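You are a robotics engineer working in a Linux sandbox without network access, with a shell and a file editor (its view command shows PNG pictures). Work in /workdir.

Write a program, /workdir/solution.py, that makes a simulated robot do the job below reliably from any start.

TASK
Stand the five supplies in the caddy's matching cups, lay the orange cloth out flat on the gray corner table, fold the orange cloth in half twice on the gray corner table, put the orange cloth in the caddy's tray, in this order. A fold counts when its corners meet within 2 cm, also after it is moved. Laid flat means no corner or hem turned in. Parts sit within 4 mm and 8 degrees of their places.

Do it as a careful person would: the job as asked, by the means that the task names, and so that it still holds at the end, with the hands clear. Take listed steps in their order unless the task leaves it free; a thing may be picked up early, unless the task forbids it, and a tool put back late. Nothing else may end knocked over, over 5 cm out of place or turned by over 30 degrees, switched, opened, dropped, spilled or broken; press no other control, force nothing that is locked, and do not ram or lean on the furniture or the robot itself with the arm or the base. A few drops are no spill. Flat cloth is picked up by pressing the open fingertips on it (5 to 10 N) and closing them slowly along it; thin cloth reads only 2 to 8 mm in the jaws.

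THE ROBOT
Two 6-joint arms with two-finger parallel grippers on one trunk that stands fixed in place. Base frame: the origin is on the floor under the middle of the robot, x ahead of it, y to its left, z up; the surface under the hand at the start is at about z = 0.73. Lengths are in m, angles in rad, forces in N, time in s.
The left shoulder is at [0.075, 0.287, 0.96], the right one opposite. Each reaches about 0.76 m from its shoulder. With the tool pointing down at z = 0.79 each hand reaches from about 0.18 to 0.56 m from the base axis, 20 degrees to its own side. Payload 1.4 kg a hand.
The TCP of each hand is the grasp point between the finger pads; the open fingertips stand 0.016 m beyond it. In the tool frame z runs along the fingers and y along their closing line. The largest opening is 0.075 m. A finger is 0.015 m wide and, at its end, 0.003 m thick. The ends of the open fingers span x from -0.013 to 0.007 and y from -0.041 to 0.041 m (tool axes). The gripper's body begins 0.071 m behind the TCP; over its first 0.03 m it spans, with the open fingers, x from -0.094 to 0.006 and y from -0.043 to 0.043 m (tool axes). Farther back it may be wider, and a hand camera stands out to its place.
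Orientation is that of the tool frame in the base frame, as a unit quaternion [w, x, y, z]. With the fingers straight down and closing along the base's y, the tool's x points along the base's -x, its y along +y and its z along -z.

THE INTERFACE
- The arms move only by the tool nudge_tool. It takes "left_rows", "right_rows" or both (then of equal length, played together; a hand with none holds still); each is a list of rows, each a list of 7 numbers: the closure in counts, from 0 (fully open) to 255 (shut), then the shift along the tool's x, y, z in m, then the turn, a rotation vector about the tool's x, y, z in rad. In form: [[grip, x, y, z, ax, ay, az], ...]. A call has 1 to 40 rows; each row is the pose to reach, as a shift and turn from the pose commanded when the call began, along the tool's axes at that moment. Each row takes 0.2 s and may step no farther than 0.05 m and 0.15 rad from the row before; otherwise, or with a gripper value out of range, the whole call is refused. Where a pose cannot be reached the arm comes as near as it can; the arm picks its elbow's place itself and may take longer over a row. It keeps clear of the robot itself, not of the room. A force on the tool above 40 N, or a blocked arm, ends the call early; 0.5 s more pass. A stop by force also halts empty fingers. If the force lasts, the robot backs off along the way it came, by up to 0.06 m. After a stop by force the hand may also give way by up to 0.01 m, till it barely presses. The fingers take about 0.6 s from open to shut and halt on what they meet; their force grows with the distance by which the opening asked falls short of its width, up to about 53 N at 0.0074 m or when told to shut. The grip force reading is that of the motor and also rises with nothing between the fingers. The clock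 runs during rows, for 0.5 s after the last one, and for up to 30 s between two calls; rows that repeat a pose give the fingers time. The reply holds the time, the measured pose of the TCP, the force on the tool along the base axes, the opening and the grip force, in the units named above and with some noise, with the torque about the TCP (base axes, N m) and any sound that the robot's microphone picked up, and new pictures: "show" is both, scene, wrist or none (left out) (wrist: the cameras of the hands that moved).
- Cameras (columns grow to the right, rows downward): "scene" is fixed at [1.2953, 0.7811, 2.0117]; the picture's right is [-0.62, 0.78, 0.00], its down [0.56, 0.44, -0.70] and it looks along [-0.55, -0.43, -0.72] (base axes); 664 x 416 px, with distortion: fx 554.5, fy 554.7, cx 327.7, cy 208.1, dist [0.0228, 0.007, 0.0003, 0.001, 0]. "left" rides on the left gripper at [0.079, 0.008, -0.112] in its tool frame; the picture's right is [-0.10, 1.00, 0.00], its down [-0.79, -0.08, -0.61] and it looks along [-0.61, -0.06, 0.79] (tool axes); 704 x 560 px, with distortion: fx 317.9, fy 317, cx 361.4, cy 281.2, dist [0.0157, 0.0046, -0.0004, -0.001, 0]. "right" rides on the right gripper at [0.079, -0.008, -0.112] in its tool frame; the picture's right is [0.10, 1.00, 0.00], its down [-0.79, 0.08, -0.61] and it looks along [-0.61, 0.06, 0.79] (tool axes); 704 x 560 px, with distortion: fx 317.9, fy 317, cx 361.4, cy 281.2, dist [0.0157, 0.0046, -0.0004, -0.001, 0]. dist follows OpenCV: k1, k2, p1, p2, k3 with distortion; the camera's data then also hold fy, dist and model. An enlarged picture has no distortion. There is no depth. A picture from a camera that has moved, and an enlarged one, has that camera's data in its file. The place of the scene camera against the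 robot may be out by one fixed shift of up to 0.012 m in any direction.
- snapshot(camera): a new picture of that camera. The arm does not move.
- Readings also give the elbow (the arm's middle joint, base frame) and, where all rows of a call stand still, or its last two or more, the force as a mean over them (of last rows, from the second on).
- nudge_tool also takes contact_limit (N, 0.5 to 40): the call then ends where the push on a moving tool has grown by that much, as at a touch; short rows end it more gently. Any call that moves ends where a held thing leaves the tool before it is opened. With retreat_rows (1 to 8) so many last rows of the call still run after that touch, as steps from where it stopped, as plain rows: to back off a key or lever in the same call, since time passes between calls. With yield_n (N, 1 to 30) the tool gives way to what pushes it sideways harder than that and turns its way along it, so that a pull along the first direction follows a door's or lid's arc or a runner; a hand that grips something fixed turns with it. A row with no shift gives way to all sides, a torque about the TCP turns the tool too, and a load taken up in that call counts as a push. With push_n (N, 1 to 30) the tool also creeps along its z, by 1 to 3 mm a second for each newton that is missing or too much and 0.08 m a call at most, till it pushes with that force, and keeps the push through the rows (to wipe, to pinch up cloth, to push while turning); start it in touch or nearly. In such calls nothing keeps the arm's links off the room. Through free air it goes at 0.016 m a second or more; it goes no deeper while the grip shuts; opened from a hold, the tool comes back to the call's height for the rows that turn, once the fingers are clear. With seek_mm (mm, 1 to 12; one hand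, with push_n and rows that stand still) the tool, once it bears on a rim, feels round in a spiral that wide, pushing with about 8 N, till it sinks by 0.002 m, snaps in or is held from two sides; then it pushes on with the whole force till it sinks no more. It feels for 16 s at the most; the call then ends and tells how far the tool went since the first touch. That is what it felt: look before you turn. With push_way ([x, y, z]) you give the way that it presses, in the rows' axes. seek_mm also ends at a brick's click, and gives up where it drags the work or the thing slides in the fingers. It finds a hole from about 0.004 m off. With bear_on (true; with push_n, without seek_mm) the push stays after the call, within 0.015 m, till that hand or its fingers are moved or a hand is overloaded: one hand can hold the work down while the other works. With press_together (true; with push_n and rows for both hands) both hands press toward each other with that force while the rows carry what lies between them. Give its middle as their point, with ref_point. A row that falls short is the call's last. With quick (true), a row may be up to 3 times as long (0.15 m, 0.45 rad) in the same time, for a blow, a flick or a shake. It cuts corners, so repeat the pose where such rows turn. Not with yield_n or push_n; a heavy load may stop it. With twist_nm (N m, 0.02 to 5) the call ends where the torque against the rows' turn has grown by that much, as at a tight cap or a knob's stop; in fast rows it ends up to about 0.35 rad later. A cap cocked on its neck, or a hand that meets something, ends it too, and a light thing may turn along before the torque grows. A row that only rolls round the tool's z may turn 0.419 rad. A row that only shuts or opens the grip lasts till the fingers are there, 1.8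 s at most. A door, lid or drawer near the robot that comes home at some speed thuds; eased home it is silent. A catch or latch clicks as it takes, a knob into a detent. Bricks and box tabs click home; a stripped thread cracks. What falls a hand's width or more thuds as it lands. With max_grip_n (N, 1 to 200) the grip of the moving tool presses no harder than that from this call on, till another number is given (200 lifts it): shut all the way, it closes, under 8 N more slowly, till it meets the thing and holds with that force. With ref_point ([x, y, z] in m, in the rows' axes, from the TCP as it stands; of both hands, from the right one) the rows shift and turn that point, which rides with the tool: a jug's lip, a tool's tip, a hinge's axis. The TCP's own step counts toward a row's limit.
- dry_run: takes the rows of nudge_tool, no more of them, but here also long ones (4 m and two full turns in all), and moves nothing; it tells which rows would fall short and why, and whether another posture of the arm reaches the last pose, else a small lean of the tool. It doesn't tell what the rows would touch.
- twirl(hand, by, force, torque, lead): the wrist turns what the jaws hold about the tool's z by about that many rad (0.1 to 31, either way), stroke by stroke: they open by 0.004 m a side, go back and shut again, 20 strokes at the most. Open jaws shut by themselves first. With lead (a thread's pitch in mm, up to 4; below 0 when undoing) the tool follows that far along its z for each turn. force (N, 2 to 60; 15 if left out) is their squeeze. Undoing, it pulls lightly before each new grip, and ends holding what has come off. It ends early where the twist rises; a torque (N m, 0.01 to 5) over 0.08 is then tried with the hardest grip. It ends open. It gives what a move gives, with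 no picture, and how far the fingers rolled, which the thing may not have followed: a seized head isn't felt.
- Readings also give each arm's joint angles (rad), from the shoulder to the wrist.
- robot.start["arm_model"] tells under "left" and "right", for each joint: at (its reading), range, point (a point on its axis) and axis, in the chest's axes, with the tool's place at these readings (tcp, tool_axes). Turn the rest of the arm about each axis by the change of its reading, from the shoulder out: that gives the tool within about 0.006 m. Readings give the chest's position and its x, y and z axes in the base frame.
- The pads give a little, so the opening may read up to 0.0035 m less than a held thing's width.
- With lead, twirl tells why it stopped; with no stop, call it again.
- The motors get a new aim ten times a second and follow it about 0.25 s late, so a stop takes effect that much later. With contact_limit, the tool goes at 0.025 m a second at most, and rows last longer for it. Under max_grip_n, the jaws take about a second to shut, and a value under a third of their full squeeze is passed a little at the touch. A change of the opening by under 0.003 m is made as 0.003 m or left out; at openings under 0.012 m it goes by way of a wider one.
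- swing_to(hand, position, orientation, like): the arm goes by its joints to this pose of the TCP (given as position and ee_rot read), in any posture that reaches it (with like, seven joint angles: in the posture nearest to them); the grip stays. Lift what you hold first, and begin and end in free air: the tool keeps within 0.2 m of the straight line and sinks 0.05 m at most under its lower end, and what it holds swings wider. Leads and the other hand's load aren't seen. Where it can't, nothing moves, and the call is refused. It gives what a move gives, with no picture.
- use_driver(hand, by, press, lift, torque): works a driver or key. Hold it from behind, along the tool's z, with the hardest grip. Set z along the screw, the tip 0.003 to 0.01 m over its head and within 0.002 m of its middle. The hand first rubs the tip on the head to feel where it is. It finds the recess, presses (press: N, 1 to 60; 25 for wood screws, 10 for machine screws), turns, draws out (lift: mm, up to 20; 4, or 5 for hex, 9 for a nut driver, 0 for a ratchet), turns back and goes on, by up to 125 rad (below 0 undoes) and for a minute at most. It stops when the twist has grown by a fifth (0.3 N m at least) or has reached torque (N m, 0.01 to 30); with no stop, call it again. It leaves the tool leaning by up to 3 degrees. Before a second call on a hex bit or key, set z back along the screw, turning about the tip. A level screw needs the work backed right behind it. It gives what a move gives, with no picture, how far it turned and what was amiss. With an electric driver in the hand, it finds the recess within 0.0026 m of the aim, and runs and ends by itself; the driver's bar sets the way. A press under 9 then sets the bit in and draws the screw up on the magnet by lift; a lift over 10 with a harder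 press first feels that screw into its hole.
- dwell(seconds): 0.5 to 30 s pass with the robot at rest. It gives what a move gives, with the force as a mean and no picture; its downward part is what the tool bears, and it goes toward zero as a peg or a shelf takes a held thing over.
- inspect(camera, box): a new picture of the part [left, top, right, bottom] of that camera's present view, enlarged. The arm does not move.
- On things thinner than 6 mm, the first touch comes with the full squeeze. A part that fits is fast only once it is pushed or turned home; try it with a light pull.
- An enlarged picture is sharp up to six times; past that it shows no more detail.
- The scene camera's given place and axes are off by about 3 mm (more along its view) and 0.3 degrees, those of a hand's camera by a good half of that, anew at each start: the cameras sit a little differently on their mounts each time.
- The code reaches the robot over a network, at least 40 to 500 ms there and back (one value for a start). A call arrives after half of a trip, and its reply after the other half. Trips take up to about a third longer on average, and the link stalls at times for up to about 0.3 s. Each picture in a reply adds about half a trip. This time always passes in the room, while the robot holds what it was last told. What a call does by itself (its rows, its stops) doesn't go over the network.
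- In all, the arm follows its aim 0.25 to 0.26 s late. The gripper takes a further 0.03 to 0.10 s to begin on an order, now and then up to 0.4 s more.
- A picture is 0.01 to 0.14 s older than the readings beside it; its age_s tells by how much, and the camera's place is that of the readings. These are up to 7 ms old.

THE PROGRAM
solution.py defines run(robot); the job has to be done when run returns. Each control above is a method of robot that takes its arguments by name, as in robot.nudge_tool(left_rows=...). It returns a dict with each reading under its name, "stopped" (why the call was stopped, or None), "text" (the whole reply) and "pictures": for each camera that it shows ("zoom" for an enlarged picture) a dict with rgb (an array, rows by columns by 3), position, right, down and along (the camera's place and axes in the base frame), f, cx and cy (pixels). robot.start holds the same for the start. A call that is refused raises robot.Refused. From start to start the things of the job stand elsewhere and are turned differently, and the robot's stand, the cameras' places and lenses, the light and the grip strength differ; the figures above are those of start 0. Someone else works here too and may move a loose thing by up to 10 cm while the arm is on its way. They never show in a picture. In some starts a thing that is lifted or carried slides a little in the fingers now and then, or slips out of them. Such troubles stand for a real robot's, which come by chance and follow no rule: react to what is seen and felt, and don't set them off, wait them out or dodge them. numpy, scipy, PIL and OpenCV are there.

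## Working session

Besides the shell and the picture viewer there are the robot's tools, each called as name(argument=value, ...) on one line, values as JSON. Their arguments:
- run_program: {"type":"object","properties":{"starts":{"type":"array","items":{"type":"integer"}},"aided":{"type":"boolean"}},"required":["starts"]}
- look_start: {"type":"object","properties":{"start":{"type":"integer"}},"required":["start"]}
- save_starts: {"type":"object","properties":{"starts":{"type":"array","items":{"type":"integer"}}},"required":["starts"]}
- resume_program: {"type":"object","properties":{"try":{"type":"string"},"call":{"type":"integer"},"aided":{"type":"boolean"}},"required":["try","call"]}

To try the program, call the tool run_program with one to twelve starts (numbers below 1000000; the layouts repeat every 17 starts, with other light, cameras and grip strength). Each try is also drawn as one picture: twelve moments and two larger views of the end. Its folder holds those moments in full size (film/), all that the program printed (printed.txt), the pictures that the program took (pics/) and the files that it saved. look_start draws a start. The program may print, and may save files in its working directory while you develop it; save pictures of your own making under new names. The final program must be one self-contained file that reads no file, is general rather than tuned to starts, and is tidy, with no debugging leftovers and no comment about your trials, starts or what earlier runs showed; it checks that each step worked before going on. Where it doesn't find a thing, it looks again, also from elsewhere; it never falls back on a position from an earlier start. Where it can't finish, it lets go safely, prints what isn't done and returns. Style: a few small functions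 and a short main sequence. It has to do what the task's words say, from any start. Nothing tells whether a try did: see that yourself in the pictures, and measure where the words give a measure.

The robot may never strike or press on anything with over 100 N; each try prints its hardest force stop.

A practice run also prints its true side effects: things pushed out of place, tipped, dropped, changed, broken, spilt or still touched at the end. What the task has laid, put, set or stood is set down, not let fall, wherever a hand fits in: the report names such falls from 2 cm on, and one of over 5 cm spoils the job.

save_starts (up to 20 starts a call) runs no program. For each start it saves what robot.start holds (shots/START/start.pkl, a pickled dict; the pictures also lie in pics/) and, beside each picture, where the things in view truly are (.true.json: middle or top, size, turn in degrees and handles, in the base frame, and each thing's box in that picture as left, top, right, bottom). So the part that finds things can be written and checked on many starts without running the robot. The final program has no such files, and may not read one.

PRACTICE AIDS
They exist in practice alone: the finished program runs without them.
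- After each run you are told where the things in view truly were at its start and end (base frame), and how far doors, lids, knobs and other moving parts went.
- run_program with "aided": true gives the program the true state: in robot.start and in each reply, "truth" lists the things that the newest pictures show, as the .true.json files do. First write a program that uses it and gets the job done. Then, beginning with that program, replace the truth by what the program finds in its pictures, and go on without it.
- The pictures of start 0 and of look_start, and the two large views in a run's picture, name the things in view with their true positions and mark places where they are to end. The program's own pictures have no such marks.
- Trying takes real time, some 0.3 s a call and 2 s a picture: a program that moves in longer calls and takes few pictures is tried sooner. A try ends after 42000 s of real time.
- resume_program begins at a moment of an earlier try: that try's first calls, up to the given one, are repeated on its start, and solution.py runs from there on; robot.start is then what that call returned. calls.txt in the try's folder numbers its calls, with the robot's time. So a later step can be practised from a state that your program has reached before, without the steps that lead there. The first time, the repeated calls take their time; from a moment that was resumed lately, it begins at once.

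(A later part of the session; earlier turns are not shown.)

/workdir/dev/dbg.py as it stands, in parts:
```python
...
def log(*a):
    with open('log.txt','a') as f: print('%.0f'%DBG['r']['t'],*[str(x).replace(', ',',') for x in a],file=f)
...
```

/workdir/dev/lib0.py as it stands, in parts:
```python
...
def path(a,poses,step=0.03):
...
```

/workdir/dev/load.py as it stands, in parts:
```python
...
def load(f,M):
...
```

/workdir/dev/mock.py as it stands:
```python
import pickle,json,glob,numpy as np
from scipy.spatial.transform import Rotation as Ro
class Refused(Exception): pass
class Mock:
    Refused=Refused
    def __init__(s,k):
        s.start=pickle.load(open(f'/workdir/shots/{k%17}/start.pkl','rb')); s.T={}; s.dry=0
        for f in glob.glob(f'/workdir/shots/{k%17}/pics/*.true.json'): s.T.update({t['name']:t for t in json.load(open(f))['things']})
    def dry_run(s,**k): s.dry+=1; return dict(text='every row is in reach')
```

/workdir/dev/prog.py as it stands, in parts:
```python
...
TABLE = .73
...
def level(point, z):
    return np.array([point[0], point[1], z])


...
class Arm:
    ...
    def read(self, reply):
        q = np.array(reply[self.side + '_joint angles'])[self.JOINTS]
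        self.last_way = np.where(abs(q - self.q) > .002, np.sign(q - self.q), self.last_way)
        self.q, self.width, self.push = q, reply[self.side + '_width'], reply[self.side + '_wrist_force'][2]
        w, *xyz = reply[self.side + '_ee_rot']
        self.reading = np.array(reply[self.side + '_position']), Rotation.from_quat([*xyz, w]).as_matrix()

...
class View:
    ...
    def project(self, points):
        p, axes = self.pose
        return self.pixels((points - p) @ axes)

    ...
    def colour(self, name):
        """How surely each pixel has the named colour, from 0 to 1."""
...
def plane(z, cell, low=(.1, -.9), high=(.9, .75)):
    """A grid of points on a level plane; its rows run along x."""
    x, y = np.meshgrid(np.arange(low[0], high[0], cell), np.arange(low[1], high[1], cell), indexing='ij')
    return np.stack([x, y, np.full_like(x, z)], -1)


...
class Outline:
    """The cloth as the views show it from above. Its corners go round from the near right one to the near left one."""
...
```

```bash
cd /workdir; cat dev/y6.py; cat dev/w5.py; cat dev/x12.py; cat dev/sim.py; for s in 0 54 72 108 126; do echo == $s; head -12 runs/031_start$s/log.txt | cut -c1-220; done; ls runs/031_start72
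```

```text
import sys,glob; sys.path[:0]=['dev']
import prog as M; from prog import *; from load import *
for s in sys.argv[2:]:
    d=f'runs/{sys.argv[1]}_start{s}'; L=open(d+'/log.txt').read().split('\n'); T=[float(l.split()[0]) for l in L if 'pinch' in l][0]; es=load(d+'/views.pkl',M); j=min(i for i,e in enumerate(es) if e['t']>T); out=[]
    for e in es[j:j+2]:
        v=e['view']; p,ax=v.pose; out.append((v.arm.side[0],fingertip(v.pose).round(3).tolist(),'close',np.degrees([np.arctan(ax[1,1]/ax[0,1]),np.arcsin(ax[2,1])]).round().tolist(),'tilt',round(np.degrees(np.arcsin(-ax[2,0])))))
    t=next(t for t in es[j-1]['truth'] if t['name']=='orange cloth'); C=np.array(t['own_corners']); print(s,*out,'yaw',round(np.degrees(heading_of(C[2]-C[1]))),round(np.degrees(heading_of(C[0]-C[1]))-90)); print('   ',[l for l in L if 'pinch' in l][0])
import sys; sys.path[:0]=['dev']
import prog as M; from prog import *; from load import *
# usage: cols x0,y0,x1,y1 run:index,index...
ims=[]; x0,y0,x1,y1=map(int,sys.argv[2].split(','))
for a in sys.argv[3:]:
    d,idx=a.split(':',1); es=load(f'runs/{d}/views.pkl',M); L=open(f'runs/{d}/log.txt').read().split('\n')
    for spec in idx.split(','):
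        word,n,k=spec.split('/'); T=[float(l.split()[0]) for l in L if len(l.split())>1 and l.split()[1]==word][int(n)]; j=max(i for i,e in enumerate(es) if e['t']<=T+.5)+int(k); e=es[j]
        v=e['view']; im=v.rgb.copy(); t=next((t for t in e['truth'] or [] if t['name']=='orange cloth'),None)
        if t:
            for i,p in enumerate(v.project(np.array(t['own_corners']))): cv2.circle(im,tuple(np.clip(p,-999,2000).round().astype(int).tolist()),4,[(255,0,255),(0,255,0),(0,0,255),(0,255,255)][i],1)
        im=im[y0:y1,x0:x1].copy(); cv2.putText(im,f"{d[9:]} {v.arm.side[0]} {e['t']:.0f}",(3,14),0,.5,(255,255,0),1); ims.append(im)
n=int(sys.argv[1]); ims+=[ims[0]*0]*(-len(ims)%n); im=np.vstack([np.hstack(ims[i:i+n]) for i in range(0,len(ims),n)]); s=min(1.5,1400/im.shape[1])
cv2.imwrite('dev/s1.png',cv2.resize(im,None,fx=s,fy=s,interpolation=cv2.INTER_AREA)[...,::-1])
import sys; sys.path.insert(0,'/workdir/dev')
from sim import *
from scipy.optimize import linprog
from scipy.spatial import ConvexHull
def depth(A,B):
    E=np.r_[ConvexHull(A).equations,ConvexHull(B).equations]; r=linprog([0,0,0,1],A_ub=np.c_[E[:,:3],-np.ones(len(E))],b_ub=-E[:,3],bounds=[(None,None)]*4); return 2*r.x[3]
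for k in map(int,sys.argv[1:]):
    M,S=setup(k); G=[]; Z=.732; mv=M.mv
    def m(rig,paths,**kw):
        for i in range(len(list(paths.values())[0])):
            mv(rig,{a:[p[i]] for a,p in paths.items()},**kw); a,b=[x.shapes() for x in rig.arms]
            if M.norm(rig.left.pose[0]-rig.right.pose[0])<.25: G.append((*min((round(1e3*depth(p,q)),i,j) for i,p in enumerate(a) for j,q in enumerate(b) if min(i,j)>1),round(S.r["t"])))
    M.mv=m; M.Hold.move=lambda s,stops,**k:m(s.rig,dict(zip(s.arms,map(list,zip(*stops)))),**k)
    def c(rig,name,c,rad=0):
        M.DBG['top']=0; return np.array([[.45,S.poly[:,1].max(),Z]]*4)
    ly=M.lying
    def l(*a):
        y0,y1=S.poly[:,1].min(),S.poly[:,1].max(); S.poly=np.array([[.305,y0,Z],[.46,y0,Z],[.46,y1,Z],[.305,y1,Z]]); return ly(*a)
    M.lying=l; M.corners=c; M.run(S); L=open('log.txt').read().split('\n'); print(k%17,round(S.r['t']),L[-2].split()[1],S.short[:2],[g for g in G if g[0]<8],*[' '.join(l.split()[1:4]) for l in L if any(w in l for w in('spot','scoop','hang',' laid ',' held','down'))],[l for l in L if 'no ' in l or 'MOVE' in l],flush=True)
"""Kinematic stand-in for the robot: ideal moves, flat drawing of the cloth."""
import sys,os,pickle,numpy as np,cv2; sys.path.insert(0,'/workdir/dev')
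from mock import Mock
from scipy.spatial.transform import Rotation as Ro
class Sim(Mock):
    def __init__(s,k,M):
        super().__init__(k); s.M=M; s.r={a:b for a,b in s.start.items() if a!='pictures'}; s.arms={d:M.Arm(d,s.start,np.zeros(12)) for d in('left','right')}
        s.mount={d:(s.start['pictures'][d],a.reading) for d,a in s.arms.items()}; s.poly=np.array(s.T['orange cloth']['own_corners']); s.poly[:,2]=.732; s.short=[]
    def nudge_tool(s,show=None,**k):
        M=s.M; pics={}
        for d,a in s.arms.items():
            if d+'_rows' not in k: continue
            p,R=a.reading; rows=np.array(k[d+'_rows']); st=np.diff(np.r_[np.zeros((1,6)),rows[:,1:]],axis=0); assert len(rows)<=40 and M.norm(st[:,:3]).max()<.0501
            for row in rows:
                pose=p+R@row[1:4],R@M.turn(row[4:]); q=a.solve(pose,a.q,0)
                if q is None: s.short.append((d,pose[0].round(3).tolist(),round(s.r['t']))); q=a.solve(pose,None,0)
                if q is not None: a.q=q
            a.reading=pose; x,y,z,w=Ro.from_matrix(pose[1]).as_quat(); J=np.zeros(7); J[a.JOINTS]=a.q
            s.r.update({d+'_position':pose[0],d+'_ee_rot':[w,x,y,z],d+'_joint angles':J,d+'_width':max(.002,.075*(1-row[0]/255))}); a.read(s.r)
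            if show:
                c,(p0,R0)=s.mount[d]; W=lambda pose:pose[1]@R0.T; pic=dict(c,position=pose[0]+W(pose)@(c['position']-p0),**{n:W(pose)@c[n] for n in('right','down','along')}); pic.pop('dist',0)
                t=a.pose; H,Wd=c['rgb'].shape[:2]; u,v=np.meshgrid(np.arange(Wd),np.arange(H)); ray=(pic['along']+((u-c['cx'])/c['f'])[...,None]*pic['right']+((v-c['cy'])/c['f'])[...,None]*pic['down'])@(W(t)@W(pose).T).T
                e=t[0]+W(t)@(c['position']-p0); G=e+ray*((.732-e[2])/np.minimum(ray[...,2:],-.01)); sg=np.array([np.cross(b-a_,G-a_)[...,2] for a_,b in zip(s.poly,np.roll(s.poly,-1,0))])
                im=np.full((H,Wd,3),150,np.uint8); im[(sg>0).all(0)|(sg<0).all(0)]=(240,130,30); pic['rgb']=im; pics[d]=pic
        s.r['t']+=.5+.2*len(rows); return dict(s.r,stopped=None,text='',pictures=pics,truth=[])
    def snapshot(s,camera): return dict(truth=[dict(name='orange cloth',own_corners=s.poly,lies_open=1,top_z=.73)],pictures=s.start['pictures'])
    def inspect(s,**k): return dict(truth=s.snapshot(0)['truth'],pictures=dict(zoom=dict(rgb=np.zeros((4,4,3),np.uint8))))
def setup(k):
    os.makedirs(f'/tmp/sim_start{k}',exist_ok=True); os.chdir(f'/tmp/sim_start{k}'); os.system('rm -f *'); import importlib.util as I
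    sp=I.spec_from_file_location('sol','/workdir/solution.py'); M=I.module_from_spec(sp); sp.loader.exec_module(M); S=Sim(k,M); M.dump=lambda *a,**k:0
    def begin(robot):
        rig=M.Rig(robot); g=S.T['green caddy']; rig.state[:3]=*g['centre'][:2],np.radians(g['yaw']); rig.set_fingers(rig.arms,0); M.park(rig,*rig.arms); return rig
    M.begin=begin; slide=M.slide; drape=M.drape
    def t(rig,cloth,goal,yaw): slide(rig,cloth,goal,yaw); S.poly=M.level(goal,.732)+(S.poly-S.poly.mean(0))@M.turn((yaw-cloth.yaw)*M.UP).T
    def rect(r,l,v): S.poly=np.array([r,l,l+v,r+v]); S.poly[:,2]=.732
    def d(rig,cloth,*a):
        h=drape(rig,cloth,*a); mid=np.mean(h.ends,0); w=cloth.sides[1]/2; rect(mid+[-.14,-w,0],mid+[-.14,w,0],np.array([.145,0,0])); return h
    def fan(rig,name,c):
        M.log(name); o,a=rig.caddy
        return (o+a@[.065,-.095,0],M.unit(a@[1,-1,0])) if name in('tray','last') else (S.poly[0]*1,M.unit(np.array([-1.,-1,0])))
    M.fan=fan; M.slide=t; M.drape=d; M.Rig.press=lambda *a:None
    return M,S
if __name__=='__main__':
    for k in map(int,sys.argv[1:]):
        M,S=setup(k); M.run(S); L=open('log.txt').read().split('\n')[:-1]; print(k,k%17,L[-1].split()[1],'t',round(S.r['t']),'short',S.short[:1],len(S.short),[l[4:] for l in L if 'None' in l or 'no tray' in l],flush=True)
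== 0
46 lay 40 [24,25,300] | H [[110,125]] lag 0 [18,20] | teeth [8,16] pin True
96  pinch  [9,8] [[-1,-1,-1],[4,2,3]] [2.3,2.3] [2.1,2.1]
103  hang (51,17) (55,6) [[-18,4,-7],[-14,5,-9]]
108  held (40,17) (40,6) [[0,3],[4,5]]
117 fold1 [[0,4],[4,5]] top 16
126 one sides [146,300,146,298] mid [445,237] yaw 1
150 turned sides [283,146,303,148] mid [482,155] yaw -7
170 turned sides [293,142,299,148] mid [496,164] yaw -4
182  seen [1,0] [[-5,-5],[-2,-12]] width 148
194  pinch  [8,13] [[-1,1,-1],[-1,2,0]] [2.5,0.0] [2.5,0.0]
200  apex loop 222 hem 144 end 119 yaw -9 -16 B [488,176] [[15,-6],[-240,-72]] hands [[50,2,120],[-44,22,129]]
209 down 45 42 [[30,-2,1],[32,-2,3],[-113,-146,2],[-66,-83,36]]
== 54
47 lay 40 [24,25,300] | H [[100,110],[125,135]] lag 0 [18,20] | teeth [8,11,11] pin True
96  pinch  [12,11] [[1,2,7],[-1,1,3]] [2.2,2.5] [1.9,1.9]
103  hang (51,17) (55,6) [[-1,4,-8],[-27,7,-11]]
109  held (40,17) (40,6) [[0,5],[-20,4]]
118 fold1 [[-1,5],[-20,4]] top 16
126 one sides [148,295,138,296] mid [437,231] yaw 4
148 turned sides [239,144,301,152] mid [461,154] yaw -16
163 turned sides [222,154,302,151] mid [474,160] yaw -8
176 turned sides [217,153,301,151] mid [476,159] yaw -6
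189  seen [1,-1] [[1,1],[8,-9]] width 141
203  pinch  [15,8] [[0,0,6],[2,1,1]] [1.9,2.2] [1.9,1.9]
210  apex loop 149 hem 171 end 140 yaw 0 6 B [488,263] [[2,0],[5,2]] hands [[-35,-15,106],[-13,-30,111]]
== 72
56 lay 40 [14,30,500] | H [[110,125]] lag 25 [22,0] | teeth [8,16] pin False
111  pinch  [11,12] [[-1,1,3],[-2,1,3]] [2.1,2.3] [2.1,2.1]
119  hang (51,29) (55,6) [[-8,7,-6],[-6,12,-15]]
125  held (40,29) (40,6) [[-13,21],[-1,31]]
137 fold1 [[-13,21],[0,29]] top 24
146 one sides [146,308,123,301] mid [444,291] yaw 0
173 turned sides [289,142,308,135] mid [487,216] yaw -1
188  seen [0,-1] [[-6,5],[20,3]] width 132
204  pinch  [13,9] [[-2,-2,2],[3,2,0]] [3.6,1.8] [3.4,1.6]
212  apex loop 112 hem 160 end 149 yaw 2 -5 B [475,266] [[-17,-11],[1,5]] hands [[-63,34,123],[-4,1,127]]
225 down 23 54 [[-22,-12,0],[-9,7,1],[-23,-4,20],[-17,-7,21]]
236 fold2 =55/55 [[-23,-8,1],[-8,9,1],[0,4,25],[32,-6,3]] top 47
== 108
46 lay 40 [24,25,300] | H [[130,135]] lag 25 [22,0] | teeth [8,16] pin True
93  pinch  [10,11] [[-1,1,1],[-1,0,1]] [2.0,2.4] [2.0,2.0]
100  hang (51,29) (55,6) [[-9,11,-7],[-12,15,-7]]
105  held (40,29) (40,6) [[-12,28],[-8,14]]
114 fold1 [[-12,27],[-7,13]] top 21
122 one sides [142,310,116,302] mid [442,305] yaw -1
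144 turned sides [290,138,306,135] mid [488,224] yaw 4
156  seen [1,-3] [[-4,-1],[10,6]] width 132
167  pinch  [10,10] [[1,3,1],[-1,0,0]] [3.4,3.1] [3.1,2.4]
174  apex loop 101 hem 139 end 148 yaw 12 2 B [441,283] [[-9,-24],[3,-2]] hands [[-65,36,140],[5,-9,137]]
183 down 24 65 [[-12,-20,1],[3,0,2],[-26,-1,32],[-24,-3,31]]
197 fold2 =47/33 [[-5,-15,1],[7,7,1],[-18,3,42],[16,5,8]] top 42
== 126
56 lay 40 [14,30,500] | H [[100,110],[125,135]] lag 25 [22,0] | teeth [8,11,11] pin True
115  pinch  [8,13] [[-1,-1,1],[0,1,5]] [2.3,2.6] [2.3,2.3]
123  hang (47,19) (55,6) [[-22,0,-9],[-15,2,-6]]
130  held (40,19) (40,6) [[1,1],[1,2]]
141 fold1 [[0,0],[1,1]] top 15
152 one sides [146,300,150,292] mid [443,246] yaw -0
178 turned sides [288,142,304,150] mid [478,166] yaw -1
193  seen [0,-2] [[-3,6],[-1,5]] width 148
209  pinch  [8,10] [[-2,-4,-1],[6,0,3]] [0.0,4.1] [0.0,3.8]
217  apex loop 179 hem 137 end 136 yaw -1 3 B [488,277] [[6,7],[0,13]] hands [[0,-34,108],[-43,-50,112]]
222  apex loop 165 hem 112 end 137 yaw -1 3 B [488,277] [[6,7],[0,13]] hands [[-13,-35,126],[-65,-49,132]]
234 down 15 48 [[13,1,1],[8,6,3],[-9,-3,31],[-10,2,34]]
calls.txt
film
film.png
log.txt
pics
printed.txt
solution.py
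trace.txt
views.pkl
z01_hang.jpg
z02_held.jpg
z03_fold1.jpg
z04_before.jpg
z05_apex.jpg
z06_down.jpg
z07_fold2.jpg
z08_a0.jpg
z09_ain.jpg
z10_ahang.jpg
z11_aheld.jpg
z12_relaid.jpg
```

```bash
cd /workdir; cat dev/exp16.py; for s in runs/023_start*; do echo == $s; cut -c1-200 $s/log.txt | tail -9; done
```

```text
def show_cloth(rig,cloth,name): log(name,'sides',mm(cloth.sides),'mid',mm(cloth.middle[:2]),'yaw %.0f'%np.degrees(cloth.yaw))
_mv=Hold.move
def _m(self,stops,**k):
    st=_mv(self,stops,**k)
    if st: log('MOVE',st[:70])
    return st
Hold.move=_m
def place_cloth(rig,cloth,goal,yaw,within,name):
    for _ in range(2):
        if norm((cloth.middle-goal)[:2])<within and abs(cloth.yaw-yaw)<.17: break
        slide(rig,cloth,goal,yaw); cloth=see_cloth(rig,goal)
    return cloth
def vecs(rig,name,c,n=2,frame=0):
    t=tr(zoom(rig,c,.17,name),'orange cloth')
    if not t: return log(name,None)
    old=DBG.get('C'); DBG['C']=C=np.array(t['own_corners']); g=gaps(dict(truth=[t])); W=m1([a.width for a in rig.arms[::-1]]); R=turn(frame*UP); dim=3 if 'hang' in name else 2
    if n==1: log(name,[mm(((C[i]-C[j])@R)[:dim]) for i,j in((1,2),(0,3))],'top',mm(t['top_z']-TABLE),W if dim==3 else '')
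    elif n==2: log(name,'=%d'%max(g),[mm(((C[i]-C.mean(0))@R)[:dim]) for i in(1,2,3,0)],'top',mm(t['top_z']-TABLE),W if dim==3 else '')
    elif n==3 and old is not None: log(name,[mm(((C[i]-old[i])@R)[:2]) for i in(1,2,3,0)])
class Grip(Hold):
    roll=0; stretch=0
    def poses(s,points,heading,height,twist):
        P=super().poses(points,heading,height,twist)
        return [tip_at(p,turn(s.roll*way(heading))@ax,height) for p,(_,ax) in zip(points,P)] if s.roll else P
    def carrying(s,middle,heading,height):
        half=(s.span/2+s.stretch)*way(heading); return s.poses((middle-half,middle+half),heading,height,1.2)
    def pinch(s,opening,force,rest=0,lift=.04,watch=False):
        rig=s.rig; above=lambda h:[tip_at(p,ax,h+rest) for p,ax in zip(s.spots,s.axes)]
        for arm in s.arms: arm.opening=opening
        s.move([above(.03),above(.014)],step=.02); rig.settle(dict(zip(s.arms,above(.011))),.0025,4); s.move([above(0)],step=.004); note=[]
        for _ in range(4):
            if force: rig.press(s.arms,force)
            note.append([round(a.push) for a in s.arms])
            if not _: note.append([mm(fingertip(a.pose)-level(p,TABLE)) for a,p in zip(s.arms,s.spots)])
            r=rig.set_fingers(s.arms,0,1,max_grip_n=25); note.append(m1([a.width for a in s.arms]))
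            if not r['stopped']:
                if force: rig.press(s.arms,-force)
                break
            note.append('STOP')
            for a in s.arms: a.opening=max(a.width-.004,0)
        rig.set_fingers(s.arms,0,2,max_grip_n=200); s.spots=[fingertip(a.pose) for a in s.arms]; s.span=norm((s.spots[0]-s.spots[-1])[:2])
        log(' pinch',*note,m1([a.width for a in s.arms]),'span',mm(s.span))
        if watch: vecs(rig,' drawn',np.mean(s.spots,0),3)
        s.roll=0; s.room=Room(rig,.025); s.move([s.carrying(np.mean(s.spots,0),s.heading,lift+rest)],step=.012)
    def lay(s,end,heading,onward,run_up,floor,length,name,n):
        rig=s.rig; middle,start,hang=np.mean(s.spots,0),end-(length+run_up)*onward,length+.033+8*floor
        if n==2: [rig.look(a) for a in s.arms]
        stops=[s.carrying(middle,s.heading,h) for h in(hang/2,hang)]+[s.carrying(middle+t*(start-middle),s.heading+t*(heading-s.heading),hang) for t in(.25,.5,.75,1,1)]
        down=[s.carrying(end-t*length*onward,heading,floor+.008+t*(length-.02)) for t in(1,.57,.14,0)]
        s.move(stops,step=.025); s.frame=heading_of(onward); s.onward=onward; s.floor=floor; s.last=heading
        if n==2: vecs(rig,name+'_hang',level(start,TABLE+.08),n,s.frame)
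        s.move(down,step=.015); rig.settle(dict(zip(s.arms,s.carrying(end,heading,floor+.005))),.004,1); s.ends=[fingertip(a.pose) for a in s.arms]
    def let_go(s,over):
        s.rig.set_fingers(s.arms,.02,4); poses=[(a.pose[0]+(over or .003)*s.onward,a.pose[1]) for a in s.arms]
        if over: s.move([[raised(p,.003) for p in poses]],step=.005)
        s.move([[a.leaned(raised(p,up)) for a,p in zip(s.arms,poses)] for up in(.006,.08)],step=.015); park(s.rig,*s.arms)
def drape(rig,cloth,insets,force,op,end,name,n,stretch,over):
    C=cloth.corners; ahead=unit(C[1]-C[0]+(C[2]-C[3])*(n==1)); v=np.cross(UP,ahead); a=(C[0]+C[1])/2; b=(C[2]+C[3])/2
    if n==2:
        d=(cloth.points-a)[abs((cloth.points-a)@ahead)<.02]@v; log(' edges',mm([d.min(),d.max(),(b-a)@v])); a,b=a+d.min()*v,a+d.max()*v
    h=Grip(rig,(rig.right,rig.left),[a+insets[0]*v,b-insets[1]*v],heading_of(v)); h.stretch=stretch; h.approach(); note=[]
    for i,arm in enumerate(h.arms):
        view=rig.look(arm); pair,out=((C[3],C[2]),v) if i and n==1 else((C[0],C[1]),-v); e=[corner_in(view,c,unit(out+k*ahead)) for c,k in zip(pair,(-1,1))]
        if e[0] is not None and e[1] is not None: u=unit(e[1]-e[0]); d=((e[0]+e[1])/2-h.spots[i])@u; h.spots[i]=h.spots[i]+d*u; note.append((mm(d),mm(norm(e[0]-e[1]))))
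        else: note.append(None)
        h.spots[i]=h.spots[i]-.003*ahead*(n==1)
    if n==2: log(' centre',*note)
    h.pinch(op,force,watch=n==2); h.lay(end,np.pi/2,way(0),.04,0,.147,name,n); h.let_go(over); vecs(rig,name,end-[.07,0,0],n); return h
def regrip(rig,old,shift,force,op):
    v=unit(level(old.ends[1]-old.ends[0],0)); h=Grip(rig,old.arms,[p+shift*old.onward for p in old.ends],heading_of(v)); h.stretch=.001; h.approach(); [rig.look(a) for a in h.arms]
    h.pinch(op,force,.003,watch=True); return h
def to_strip(rig,stretch,over):
    for s in rig.supplies: s.done=True
    cloth=see_cloth(rig,[.5,.33]); y0=np.clip(caddy_left(rig)+.085,.09,.155)
    cloth=place_cloth(rig,cloth,np.array([.41,y0+.14,TABLE]),0,.035,'slid'); park(rig,rig.left)
    drape(rig,cloth,(.012,.012),8,.04,np.array([.42,y0+.135,TABLE]),'fold1',1,stretch,over)
    cloth=see_cloth(rig,[.35,y0+.135]); goal=np.array([.405,y0+.077,TABLE])
    slide(rig,cloth,goal,np.pi/2); cloth=see_cloth(rig,goal)
    if cloth.sides[0]<.2: raise Failed('not turned')
    cloth=place_cloth(rig,cloth,goal,0,.025,'slid'); park(rig,rig.left); vecs(rig,'strip',goal,1); return cloth,y0
def run_cloth(robot,k):
    rig=begin(robot); inset=(.018,.028)[k%2]; force=(8,14)[k//2%2]; over=(0,0,.025)[k//4]; again=(0,6,6)[k//4]; stretch=(.002,.005)[k%3>0]
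    log('inset',mm(inset),'force',force,'over',mm(over),'again',again,'stretch',mm(stretch))
    cloth,y0=to_strip(rig,stretch,(0,.025)[k%3==2]); end=np.array([.43,y0+.077,TABLE]); shift=.01 if over else .006
    h=drape(rig,cloth,(inset,.018),force,.04,end,'fold2',2,.001,over)
    h=regrip(rig,h,shift,again,.04); o,a=rig.caddy; out=-a[:,1]
    h.lay(o+a@[0,-.035-.052,0],heading_of(-a[:,0]),out,.025,FLOOR,.147,'tray',2); h.let_go(over); vecs(rig,'tray',o,2,h.frame)
def run(robot):
    DBG['cap']=380
    try: run_cloth(robot,START//17)
    except (TimeUp,Failed) as e: print('ended',repr(e))
== runs/023_start0
155  centre (-7,297) (6,296)
167  pinch [10,10] [[1,1,1],[0,0,3]] [2.5,2.1] [2.1,2.1] span 103
167  drawn [[-35,-6],[3,11],[11,-1],[41,-18]]
174 fold2_hang =204 [[19,-43,14],[8,74,-34],[-40,72,-34],[13,-104,55]] top 205 [2.1,2.1]
187 fold2 =282 [[41,-72],[-4,72],[-52,137],[15,-137]] top 40 
204  pinch [0,1] [[1,2,8],[3,-1,10]] [2.5,2.1] [2.3,1.9] span 106
204  drawn [[0,1],[6,1],[7,-2],[5,3]]
213 tray_hang =208 [[-9,60,28],[-2,-63,-35],[31,-92,-35],[-19,95,41]] top 239 [2.3,1.9]
226 tray =199 [[0,69],[-25,-67],[-8,-99],[33,96]] top 48 
== runs/023_start108
154  centre (0,298) (4,293)
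167  pinch [14,15] [[1,-6,1],[-1,0,1]] [2.4,2.7] [2.0,2.4] span 103
167  drawn [[-12,12],[-6,22],[9,2],[21,1]]
174 fold2_hang =88 [[4,-27,19],[1,41,-14],[1,28,-19],[-5,-42,15]] top 201 [2.0,2.4]
188 fold2 =102 [[33,-39],[3,47],[-33,41],[-2,-48]] top 35 
207  pinch [5,6] [[0,-1,4],[0,-2,4]] [2.4,3.4] [2.0,3.1] span 98
207  drawn [[11,-3],[11,-1],[11,-2],[13,-3]]
216 tray_hang =80 [[-9,19,10],[2,-38,-1],[8,-24,-9],[-1,42,1]] top 242 [2.0,3.1]
230 tray =145 [[-8,32],[1,-73],[-2,-28],[9,69]] top 39 
== runs/023_start126
210  centre (-1,295) (-5,286)
225  pinch [16,16] [[1,1,0],[-2,1,3]] [2.6,2.3] [2.3,2.0] span 90
225  drawn [[-14,11],[-4,11],[23,-6],[37,-14]]
234 fold2_hang =239 [[-9,-53,15],[2,123,-33],[7,30,-33],[1,-101,51]] top 203 [2.3,2.0]
248 fold2 =261 [[12,-69],[-4,155],[-24,20],[15,-106]] top 30 
273  pinch [5,8] [[0,-3,2],[0,-1,5]] [2.9,7.8] [2.9,2.6] span 87
273  drawn [[10,-9],[4,0],[-9,8],[32,-15]]
284 tray_hang =242 [[5,74,22],[-31,-107,-42],[2,-76,-32],[23,109,52]] top 239 [2.6,2.6]
318 tray =276 [[4,88],[-20,-146],[-20,-68],[36,126]] top 42 
== runs/023_start144
159  centre (1,286) (1,280)
170  pinch [12,13] [[2,2,5],[-2,0,3]] [3.0,2.3] [2.7,1.9] span 102
170  drawn [[-6,16],[11,21],[25,-4],[27,-4]]
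177 fold2_hang =52 [[14,13,-6],[18,9,-21],[-15,-8,13],[-15,-14,13]] top 193 [2.7,1.9]
192 fold2 =36 [[2,10],[-15,13],[9,-5],[5,-18]] top 33 
210  pinch [8,8] [[2,2,8],[-1,-1,5]] [2.7,8.7] [2.3,8.0] span 91
210  drawn [[6,3],[7,4],[13,5],[28,-5]]
218 tray_hang =93 [[-29,-12,-18],[-10,-31,-23],[8,5,16],[31,38,26]] top 247 [2.3,6.8]
243 tray =78 [[-28,-11],[0,-26],[4,-8],[24,45]] top 37 
== runs/023_start162
173  centre (3,305) (5,300)
185  pinch [10,13] [[1,2,0],[0,-1,3]] [3.0,2.1] [2.5,1.8] span 96
185  drawn [[-20,-6],[-18,-5],[14,-4],[20,-6]]
193 fold2_hang =49 [[24,4,2],[23,5,-4],[-22,0,2],[-24,-9,-1]] top 198 [2.5,1.8]
215 fold2 =32 [[15,-5],[13,6],[-17,5],[-11,-7]] top 33 
236  pinch [3,9] [[0,-2,4],[-2,0,3]] [3.5,4.4] [2.8,3.2] span 84
236  drawn [[11,-2],[12,-3],[13,-6],[21,-8]]
245 tray_hang =57 [[-19,-24,-5],[-4,-6,-2],[14,6,-3],[9,24,11]] top 240 [2.8,3.0]
263 tray =37 [[12,-1],[-16,-5],[-12,-7],[16,13]] top 53 
== runs/023_start18
172  centre (4,299) None
185  pinch [10,11] [[2,1,-1],[0,0,2]] [2.2,2.2] [2.2,1.9] span 98
185  drawn [[-18,0],[-1,8],[4,7],[12,5]]
193 fold2_hang =198 [[7,-71,26],[29,97,-24],[-20,63,-24],[-16,-90,24]] top 200 [2.2,1.9]
207 fold2 =231 [[5,-81],[40,84],[-28,114],[-16,-117]] top 48 
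222  pinch [2,1] [[2,1,7],[0,-1,4]] [2.4,2.7] [2.4,2.4] span 90
222  drawn [[7,-2],[4,0],[3,-5],[24,-11]]
233 tray_hang =204 [[-17,91,35],[-31,-89,-35],[18,-94,-35],[30,93,34]] top 251 [2.4,2.4]
247 tray =255 [[3,90],[-26,-127],[11,-89],[11,126]] top 46 
== runs/023_start180
168  centre (-3,305) (5,293)
184  pinch [14,14] [[-1,-2,3],[3,3,2]] [4.8,3.4] [3.8,1.9] span 109
184  drawn [[-15,0],[-14,-2],[21,-12],[52,-35]]
192 fold2_hang =45 [[9,8,-3],[6,13,-6],[-13,8,-6],[-2,-27,15]] top 202 [3.8,1.9]
209 fold2 =63 [[9,5],[-14,22],[-1,13],[6,-40]] top 28 
228  pinch [9,7] [[4,4,7],[1,-1,3]] [2.4,3.6] [2.4,2.9] span 94
228  drawn [[6,-3],[5,-3],[8,2],[36,-5]]
240 tray_hang =129 [[-24,-14,-18],[5,-34,-19],[9,-30,-9],[10,78,45]] top 241 [2.2,2.9]
256 tray =102 [[-17,-9],[-17,-29],[0,-22],[34,59]] top 41 
== runs/023_start198
188  pinch [18,18] [[2,-1,2],[-2,0,2]] [3.4,2.0] [2.8,2.0] span 100
188  drawn [[-11,2],[4,10],[25,-4],[23,-6]]
195 fold2_hang =87 [[15,12,-12],[15,36,-33],[-14,-20,25],[-17,-27,19]] top 199 [2.8,2.0]
211 fold2 =87 [[-1,8],[-37,42],[25,-20],[12,-31]] top 26 
230  pinch [7,6] [[1,0,5],[-1,0,5]] [4.0,3.2] [3.4,3.0] span 91
230  drawn [[7,-2],[11,-8],[19,0],[35,-6]]
239 tray_hang =89 [[-6,-3,-26],[-2,-37,-33],[7,13,30],[1,27,30]] top 243 [3.4,2.8]
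248 MOVE fell short
253 tray =88 [[-35,-20],[-35,-20],[43,19],[28,22]] top 41 
== runs/023_start36
179  centre (-2,270) (2,269)
190  pinch [18,19] [[1,1,1],[-2,-1,2]] [3.6,2.1] [2.9,1.8] span 114
190  drawn [[-27,-9],[-21,-9],[21,0],[21,0]]
196 fold2_hang =61 [[7,-8,11],[7,-4,5],[-8,25,-32],[-6,-14,16]] top 201 [2.9,1.8]
210 fold2 =73 [[24,-11],[16,-10],[-36,32],[-3,-12]] top 36 
224  pinch [2,4] [[-1,1,6],[0,-2,7]] [4.4,1.8] [3.9,1.6] span 103
224  drawn [[11,-2],[11,-3],[22,-8],[27,-5]]
233 tray_hang =72 [[-11,18,4],[1,22,9],[23,-43,-13],[-13,4,1]] top 244 [3.9,1.6]
261 tray =76 [[-4,31],[7,31],[1,-45],[-4,-18]] top 43 
== runs/023_start54
160  centre (-4,308) (7,297)
172  pinch [19,17] [[3,3,7],[3,1,2]] [4.7,3.1] [3.7,2.5] span 89
172  drawn [[-7,23],[-7,22],[24,0],[26,7]]
179 fold2_hang =53 [[28,4,3],[19,-1,0],[-22,-3,-3],[-25,-1,-1]] top 203 [3.7,2.5]
197 fold2 =39 [[27,-1],[-6,7],[-9,-2],[-13,-5]] top 31 
211  pinch [3,4] [[2,3,12],[0,-2,7]] [5.0,2.2] [3.7,1.9] span 77
211  drawn [[20,-7],[21,-10],[24,-7],[27,-9]]
220 tray_hang =25 [[-2,9,14],[1,1,-4],[-2,-7,-5],[2,-3,-4]] top 230 [3.4,1.9]
235 tray =34 [[0,16],[-8,5],[-3,-18],[12,-3]] top 33 
== runs/023_start72
205  centre (-4,309) (-5,294)
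218  pinch [12,10] [[1,3,5],[1,0,2]] [2.3,2.1] [2.3,1.8] span 104
218  drawn [[-12,4],[-4,6],[11,1],[22,-2]]
227 fold2_hang =145 [[16,-68,20],[38,63,-19],[-38,61,-19],[-15,-57,18]] top 194 [2.3,1.8]
250 fold2 =170 [[9,-75],[26,62],[-30,90],[-5,-78]] top 44 
274  pinch [6,6] [[-1,0,6],[0,0,2]] [2.1,2.1] [2.1,2.1] span 97
274  drawn [[12,-5],[6,0],[9,0],[15,-7]]
285 tray_hang =148 [[-10,70,11],[-9,-77,-10],[25,-56,-13],[-7,64,10]] top 237 [2.1,2.1]
300 tray =190 [[1,91],[-15,-97],[7,-80],[7,85]] top 43 
== runs/023_start90
158  centre (2,292) (6,289)
171  pinch [10,13] [[2,-1,3],[0,0,5]] [11.2,2.0] [2.5,1.7] span 96
171  drawn [[-24,-2],[-17,0],[8,7],[28,-2]]
178 fold2_hang =53 [[24,6,-3],[24,2,-8],[-29,3,-3],[-18,-11,14]] top 201 [2.5,1.7]
202 fold2 =29 [[10,6],[8,2],[-15,3],[-2,-12]] top 38 
218  pinch [9,10] [[0,-1,4],[-1,-2,7]] [4.2,2.2] [3.9,2.0] span 87
218  drawn [[12,-5],[-10,-5],[30,-7],[44,-9]]
228 tray_hang =66 [[-21,-5,-6],[-23,4,-16],[17,-13,-5],[27,14,26]] top 232 [3.9,2.0]
242 tray =61 [[-9,0],[-27,2],[1,-11],[35,9]] top 38 
```

```bash
cd /workdir; python dev/w5.py 4 60,120,660,560 031_start72:pinch/0/1,pinch/0/2 031_start108:pinch/0/1,pinch/0/2 031_start0:pinch/0/1,pinch/0/2 031_start54:pinch/0/1,pinch/0/2 031_start126:pinch/0/1,pinch/0/2 031_start162:pinch/0/1,pinch/0/2
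```

```text
(no output)
```

View /workdir/dev/s1.png

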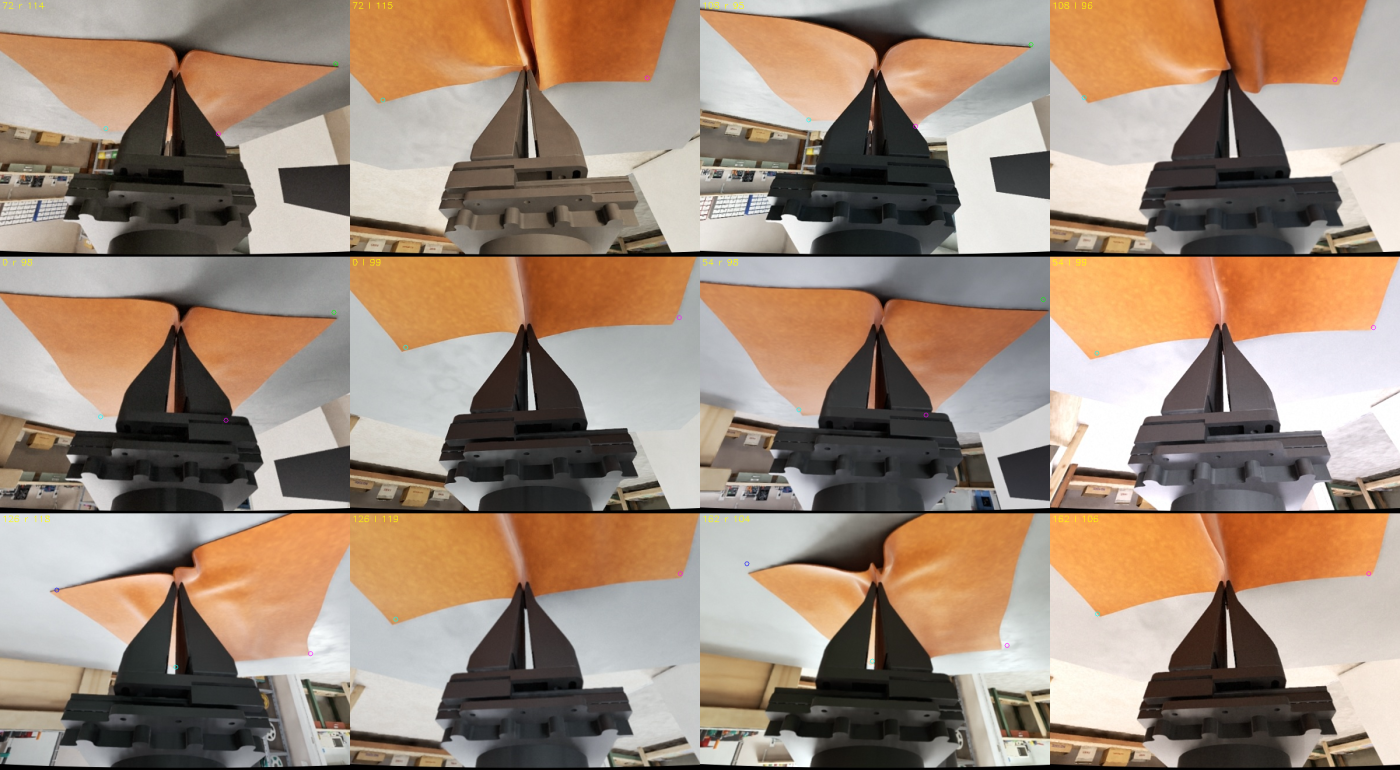

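```bash
cd /workdir; cat dev/load.py; cat > dev/z1.py <<'E'
import sys; sys.path[:0]=['dev']
import prog as M; from prog import *; from load import *
ims=[]
for a in sys.argv[1:]:
    d,T=a.split(':'); es=load(f'runs/{d}/views.pkl',M); e=max((e for e in es if e['t']<=float(T)+.5),key=lambda e:e['t']); v=e['view']; o=Outline([v]); im=v.rgb.copy()
    t=next((t for t in e['truth'] or [] if t['name']=='orange cloth'),None); m=np.dstack([np.uint8(np.clip(v.colour('orange')*255,0,255))]*3)
    for I in im,m:
        for p in v.project(np.array(t['own_corners'])): cv2.circle(I,tuple(p.round().astype(int).tolist()),4,(0,255,0),1)
        for p in v.project(o.corners): cv2.circle(I,tuple(p.round().astype(int).tolist()),6,(0,0,255),1)
    for p in v.project(o.points[::3]).round().astype(int): m[p[1],p[0]]=(255,0,0)
    print(a,o.whole,o.sides.round(3),np.round(t['own_corners'],3).tolist()); ims.append(np.vstack([im[:420,60:660],m[:420,60:660]]))
im=np.hstack(ims); s=min(1,1500/im.shape[1]); cv2.imwrite('dev/s1.png',cv2.resize(im,None,fx=s,fy=s,interpolation=cv2.INTER_AREA)[...,::-1])
E
python dev/z1.py 031_start54:148 031_start54:176 031_start0:150
```

```text
import pickle,glob,cv2,numpy as np
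def load(f,M):
    out=[]
    with open(f,'rb') as h:
        while True:
            try: e=pickle.load(h)
            except EOFError: break
            a=M.Arm.__new__(M.Arm); a.__dict__=e['view']['arm']; v=M.View.__new__(M.View); v.__dict__=e['view']; v.arm=a; e['view']=v; out.append(e)
            if 'jpg' in e: v.rgb=cv2.imdecode(e.pop('jpg'),1); v.whole=cv2.imdecode(e.pop('whole'),0); v.maps={}; v.free=v.without([]).free
            if 'whole' not in v.__dict__: v.whole=np.uint8(v.rgb.max(2)>0); v.hand=[v.pixels(p) for p in M.hand_parts(a.width)[:5]]
    return out
NAMES=dict(white='alcohol bottle',purple='glue stick',yellow='grease jar',red='needle tube',blue='oil bottle')
def truth(es):
    T={}
    for e in es: T.update({t['name']:t for t in e['truth'] or []})
    return T
031_start54:148 False [0.234 0.131 0.226 0.148] [[0.335, 0.258, 0.731], [0.624, 0.17, 0.731], [0.627, 0.17, 0.733], [0.339, 0.247, 0.735]]
031_start54:176 True [0.218 0.151 0.301 0.149] [[0.334, 0.23, 0.731], [0.633, 0.206, 0.731], [0.636, 0.207, 0.733], [0.341, 0.22, 0.735]]
031_start0:150 False [0.283 0.143 0.301 0.146] [[0.336, 0.24, 0.731], [0.637, 0.202, 0.731], [0.64, 0.202, 0.733], [0.34, 0.233, 0.735]]
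```

View /workdir/dev/s1.png

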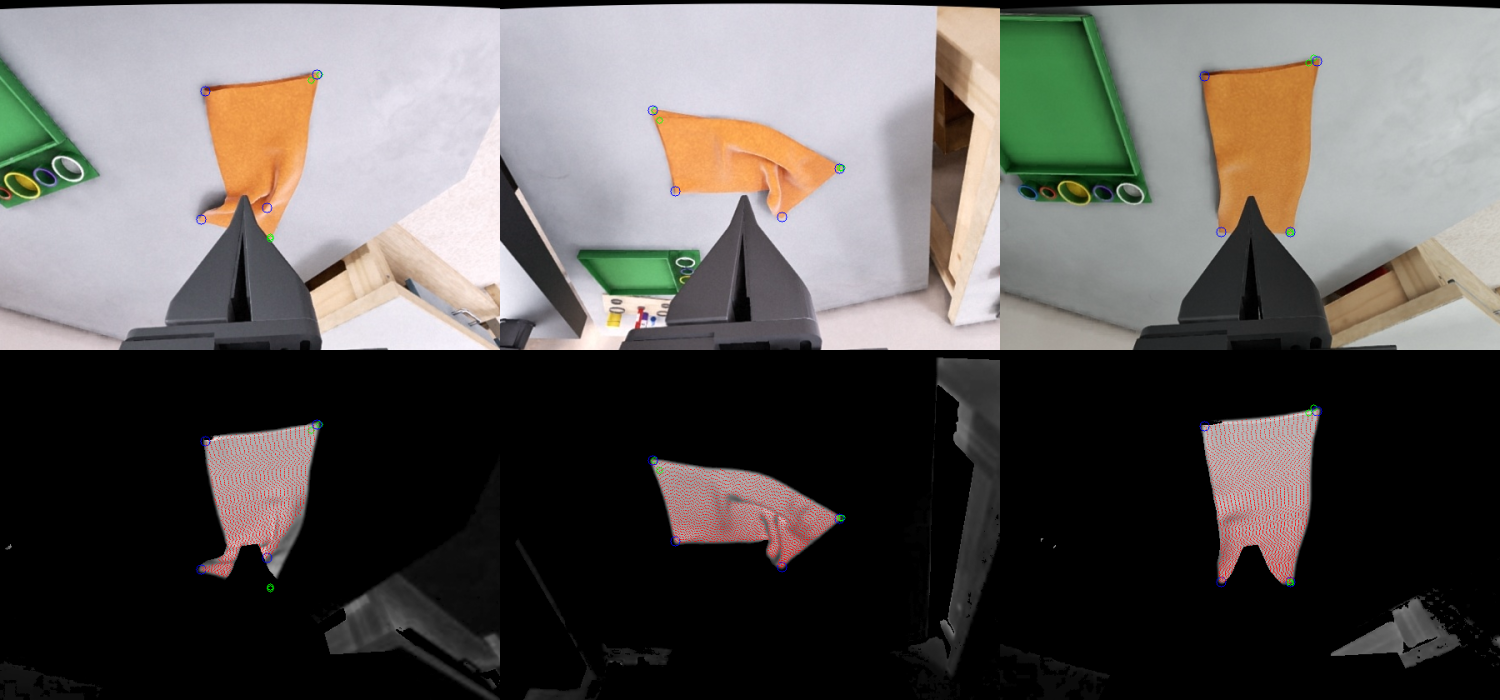

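```bash
cd /workdir; cat > dev/z2.py <<'E'
import sys,glob; sys.path[:0]=['dev']
import prog as M; from prog import *; from load import *
# run word which(0/-1) offset : ortho views of the last look before the log line
ims=[]; run,word,n,off=sys.argv[1],sys.argv[2],int(sys.argv[3]),int(sys.argv[4])
for d in sorted(glob.glob(f'runs/{run}_start*'),key=lambda d:int(d.split('start')[1])):
    L=open(d+'/log.txt').read().split('\n'); T=[float(l.split()[0]) for l in L if len(l.split())>1 and l.split()[1]==word]
    if not T: continue
    es=load(d+'/views.pkl',M); j=max(i for i,e in enumerate(es) if e['t']<=T[n]+.5)+off; e=es[j]; v=e['view']; c=Outline([v]).middle
    g=level(c,0)+plane(TABLE+.002,.0012,(-.2,-.2),(.2,.2))[::-1,::-1]; im=cv2.remap(v.rgb,np.float32(v.project(g)),None,cv2.INTER_CUBIC).copy()
    t=next((t for t in e['truth'] or [] if t['name']=='orange cloth'),None)
    if t:
        for i,p in enumerate(np.array(t['own_corners'])): cv2.circle(im,tuple(((.2-(p-c)[[1,0]])/.0012).round().astype(int).tolist()),3,[(255,0,255),(0,255,0),(0,0,255),(0,255,255)][i],1)
    cv2.putText(im,f"{d[14:]} {e['t']:.0f}",(3,14),0,.5,(255,255,0),1); ims.append(im)
n=4; ims+=[ims[0]*0]*(-len(ims)%n); cv2.imwrite('dev/s1.png',np.vstack([np.hstack(ims[i:i+n]) for i in range(0,len(ims),n)])[...,::-1])
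E
python dev/z2.py 031 turned -1 0; grep -h -E "one sides|turned" runs/031_start*/log.txt | cut -c1-70
```

```text
126 one sides [146,300,146,298] mid [445,237] yaw 1
150 turned sides [283,146,303,148] mid [482,155] yaw -7
170 turned sides [293,142,299,148] mid [496,164] yaw -4
122 one sides [142,310,116,302] mid [442,305] yaw -1
144 turned sides [290,138,306,135] mid [488,224] yaw 4
152 one sides [146,300,150,292] mid [443,246] yaw -0
178 turned sides [288,142,304,150] mid [478,166] yaw -1
122 one sides [150,304,148,302] mid [448,229] yaw 0
144 turned sides [299,149,306,153] mid [488,166] yaw -15
163 turned sides [295,150,309,152] mid [486,171] yaw -3
136 one sides [140,300,146,296] mid [444,248] yaw 1
161 turned sides [283,150,298,152] mid [488,176] yaw -11
183 turned sides [298,150,290,150] mid [495,182] yaw -5
136 one sides [146,304,144,304] mid [445,233] yaw -1
161 turned sides [303,144,306,151] mid [487,167] yaw -10
181 turned sides [294,147,308,148] mid [485,169] yaw -6
137 one sides [148,302,148,292] mid [444,231] yaw 0
163 turned sides [239,147,301,150] mid [470,146] yaw -16
186 turned sides [290,142,297,150] mid [492,160] yaw -2
127 one sides [146,306,140,308] mid [447,230] yaw -1
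149 turned sides [290,158,308,145] mid [484,154] yaw -0
123 one sides [152,306,146,306] mid [450,229] yaw -2
145 turned sides [290,152,310,152] mid [485,141] yaw -1
163 turned sides [292,152,310,154] mid [489,159] yaw -1
126 one sides [148,295,138,296] mid [437,231] yaw 4
148 turned sides [239,144,301,152] mid [461,154] yaw -16
163 turned sides [222,154,302,151] mid [474,160] yaw -8
176 turned sides [217,153,301,151] mid [476,159] yaw -6
146 one sides [146,308,123,301] mid [444,291] yaw 0
173 turned sides [289,142,308,135] mid [487,216] yaw -1
127 one sides [144,306,147,300] mid [441,237] yaw 0
150 turned sides [296,142,305,154] mid [476,163] yaw 0
```

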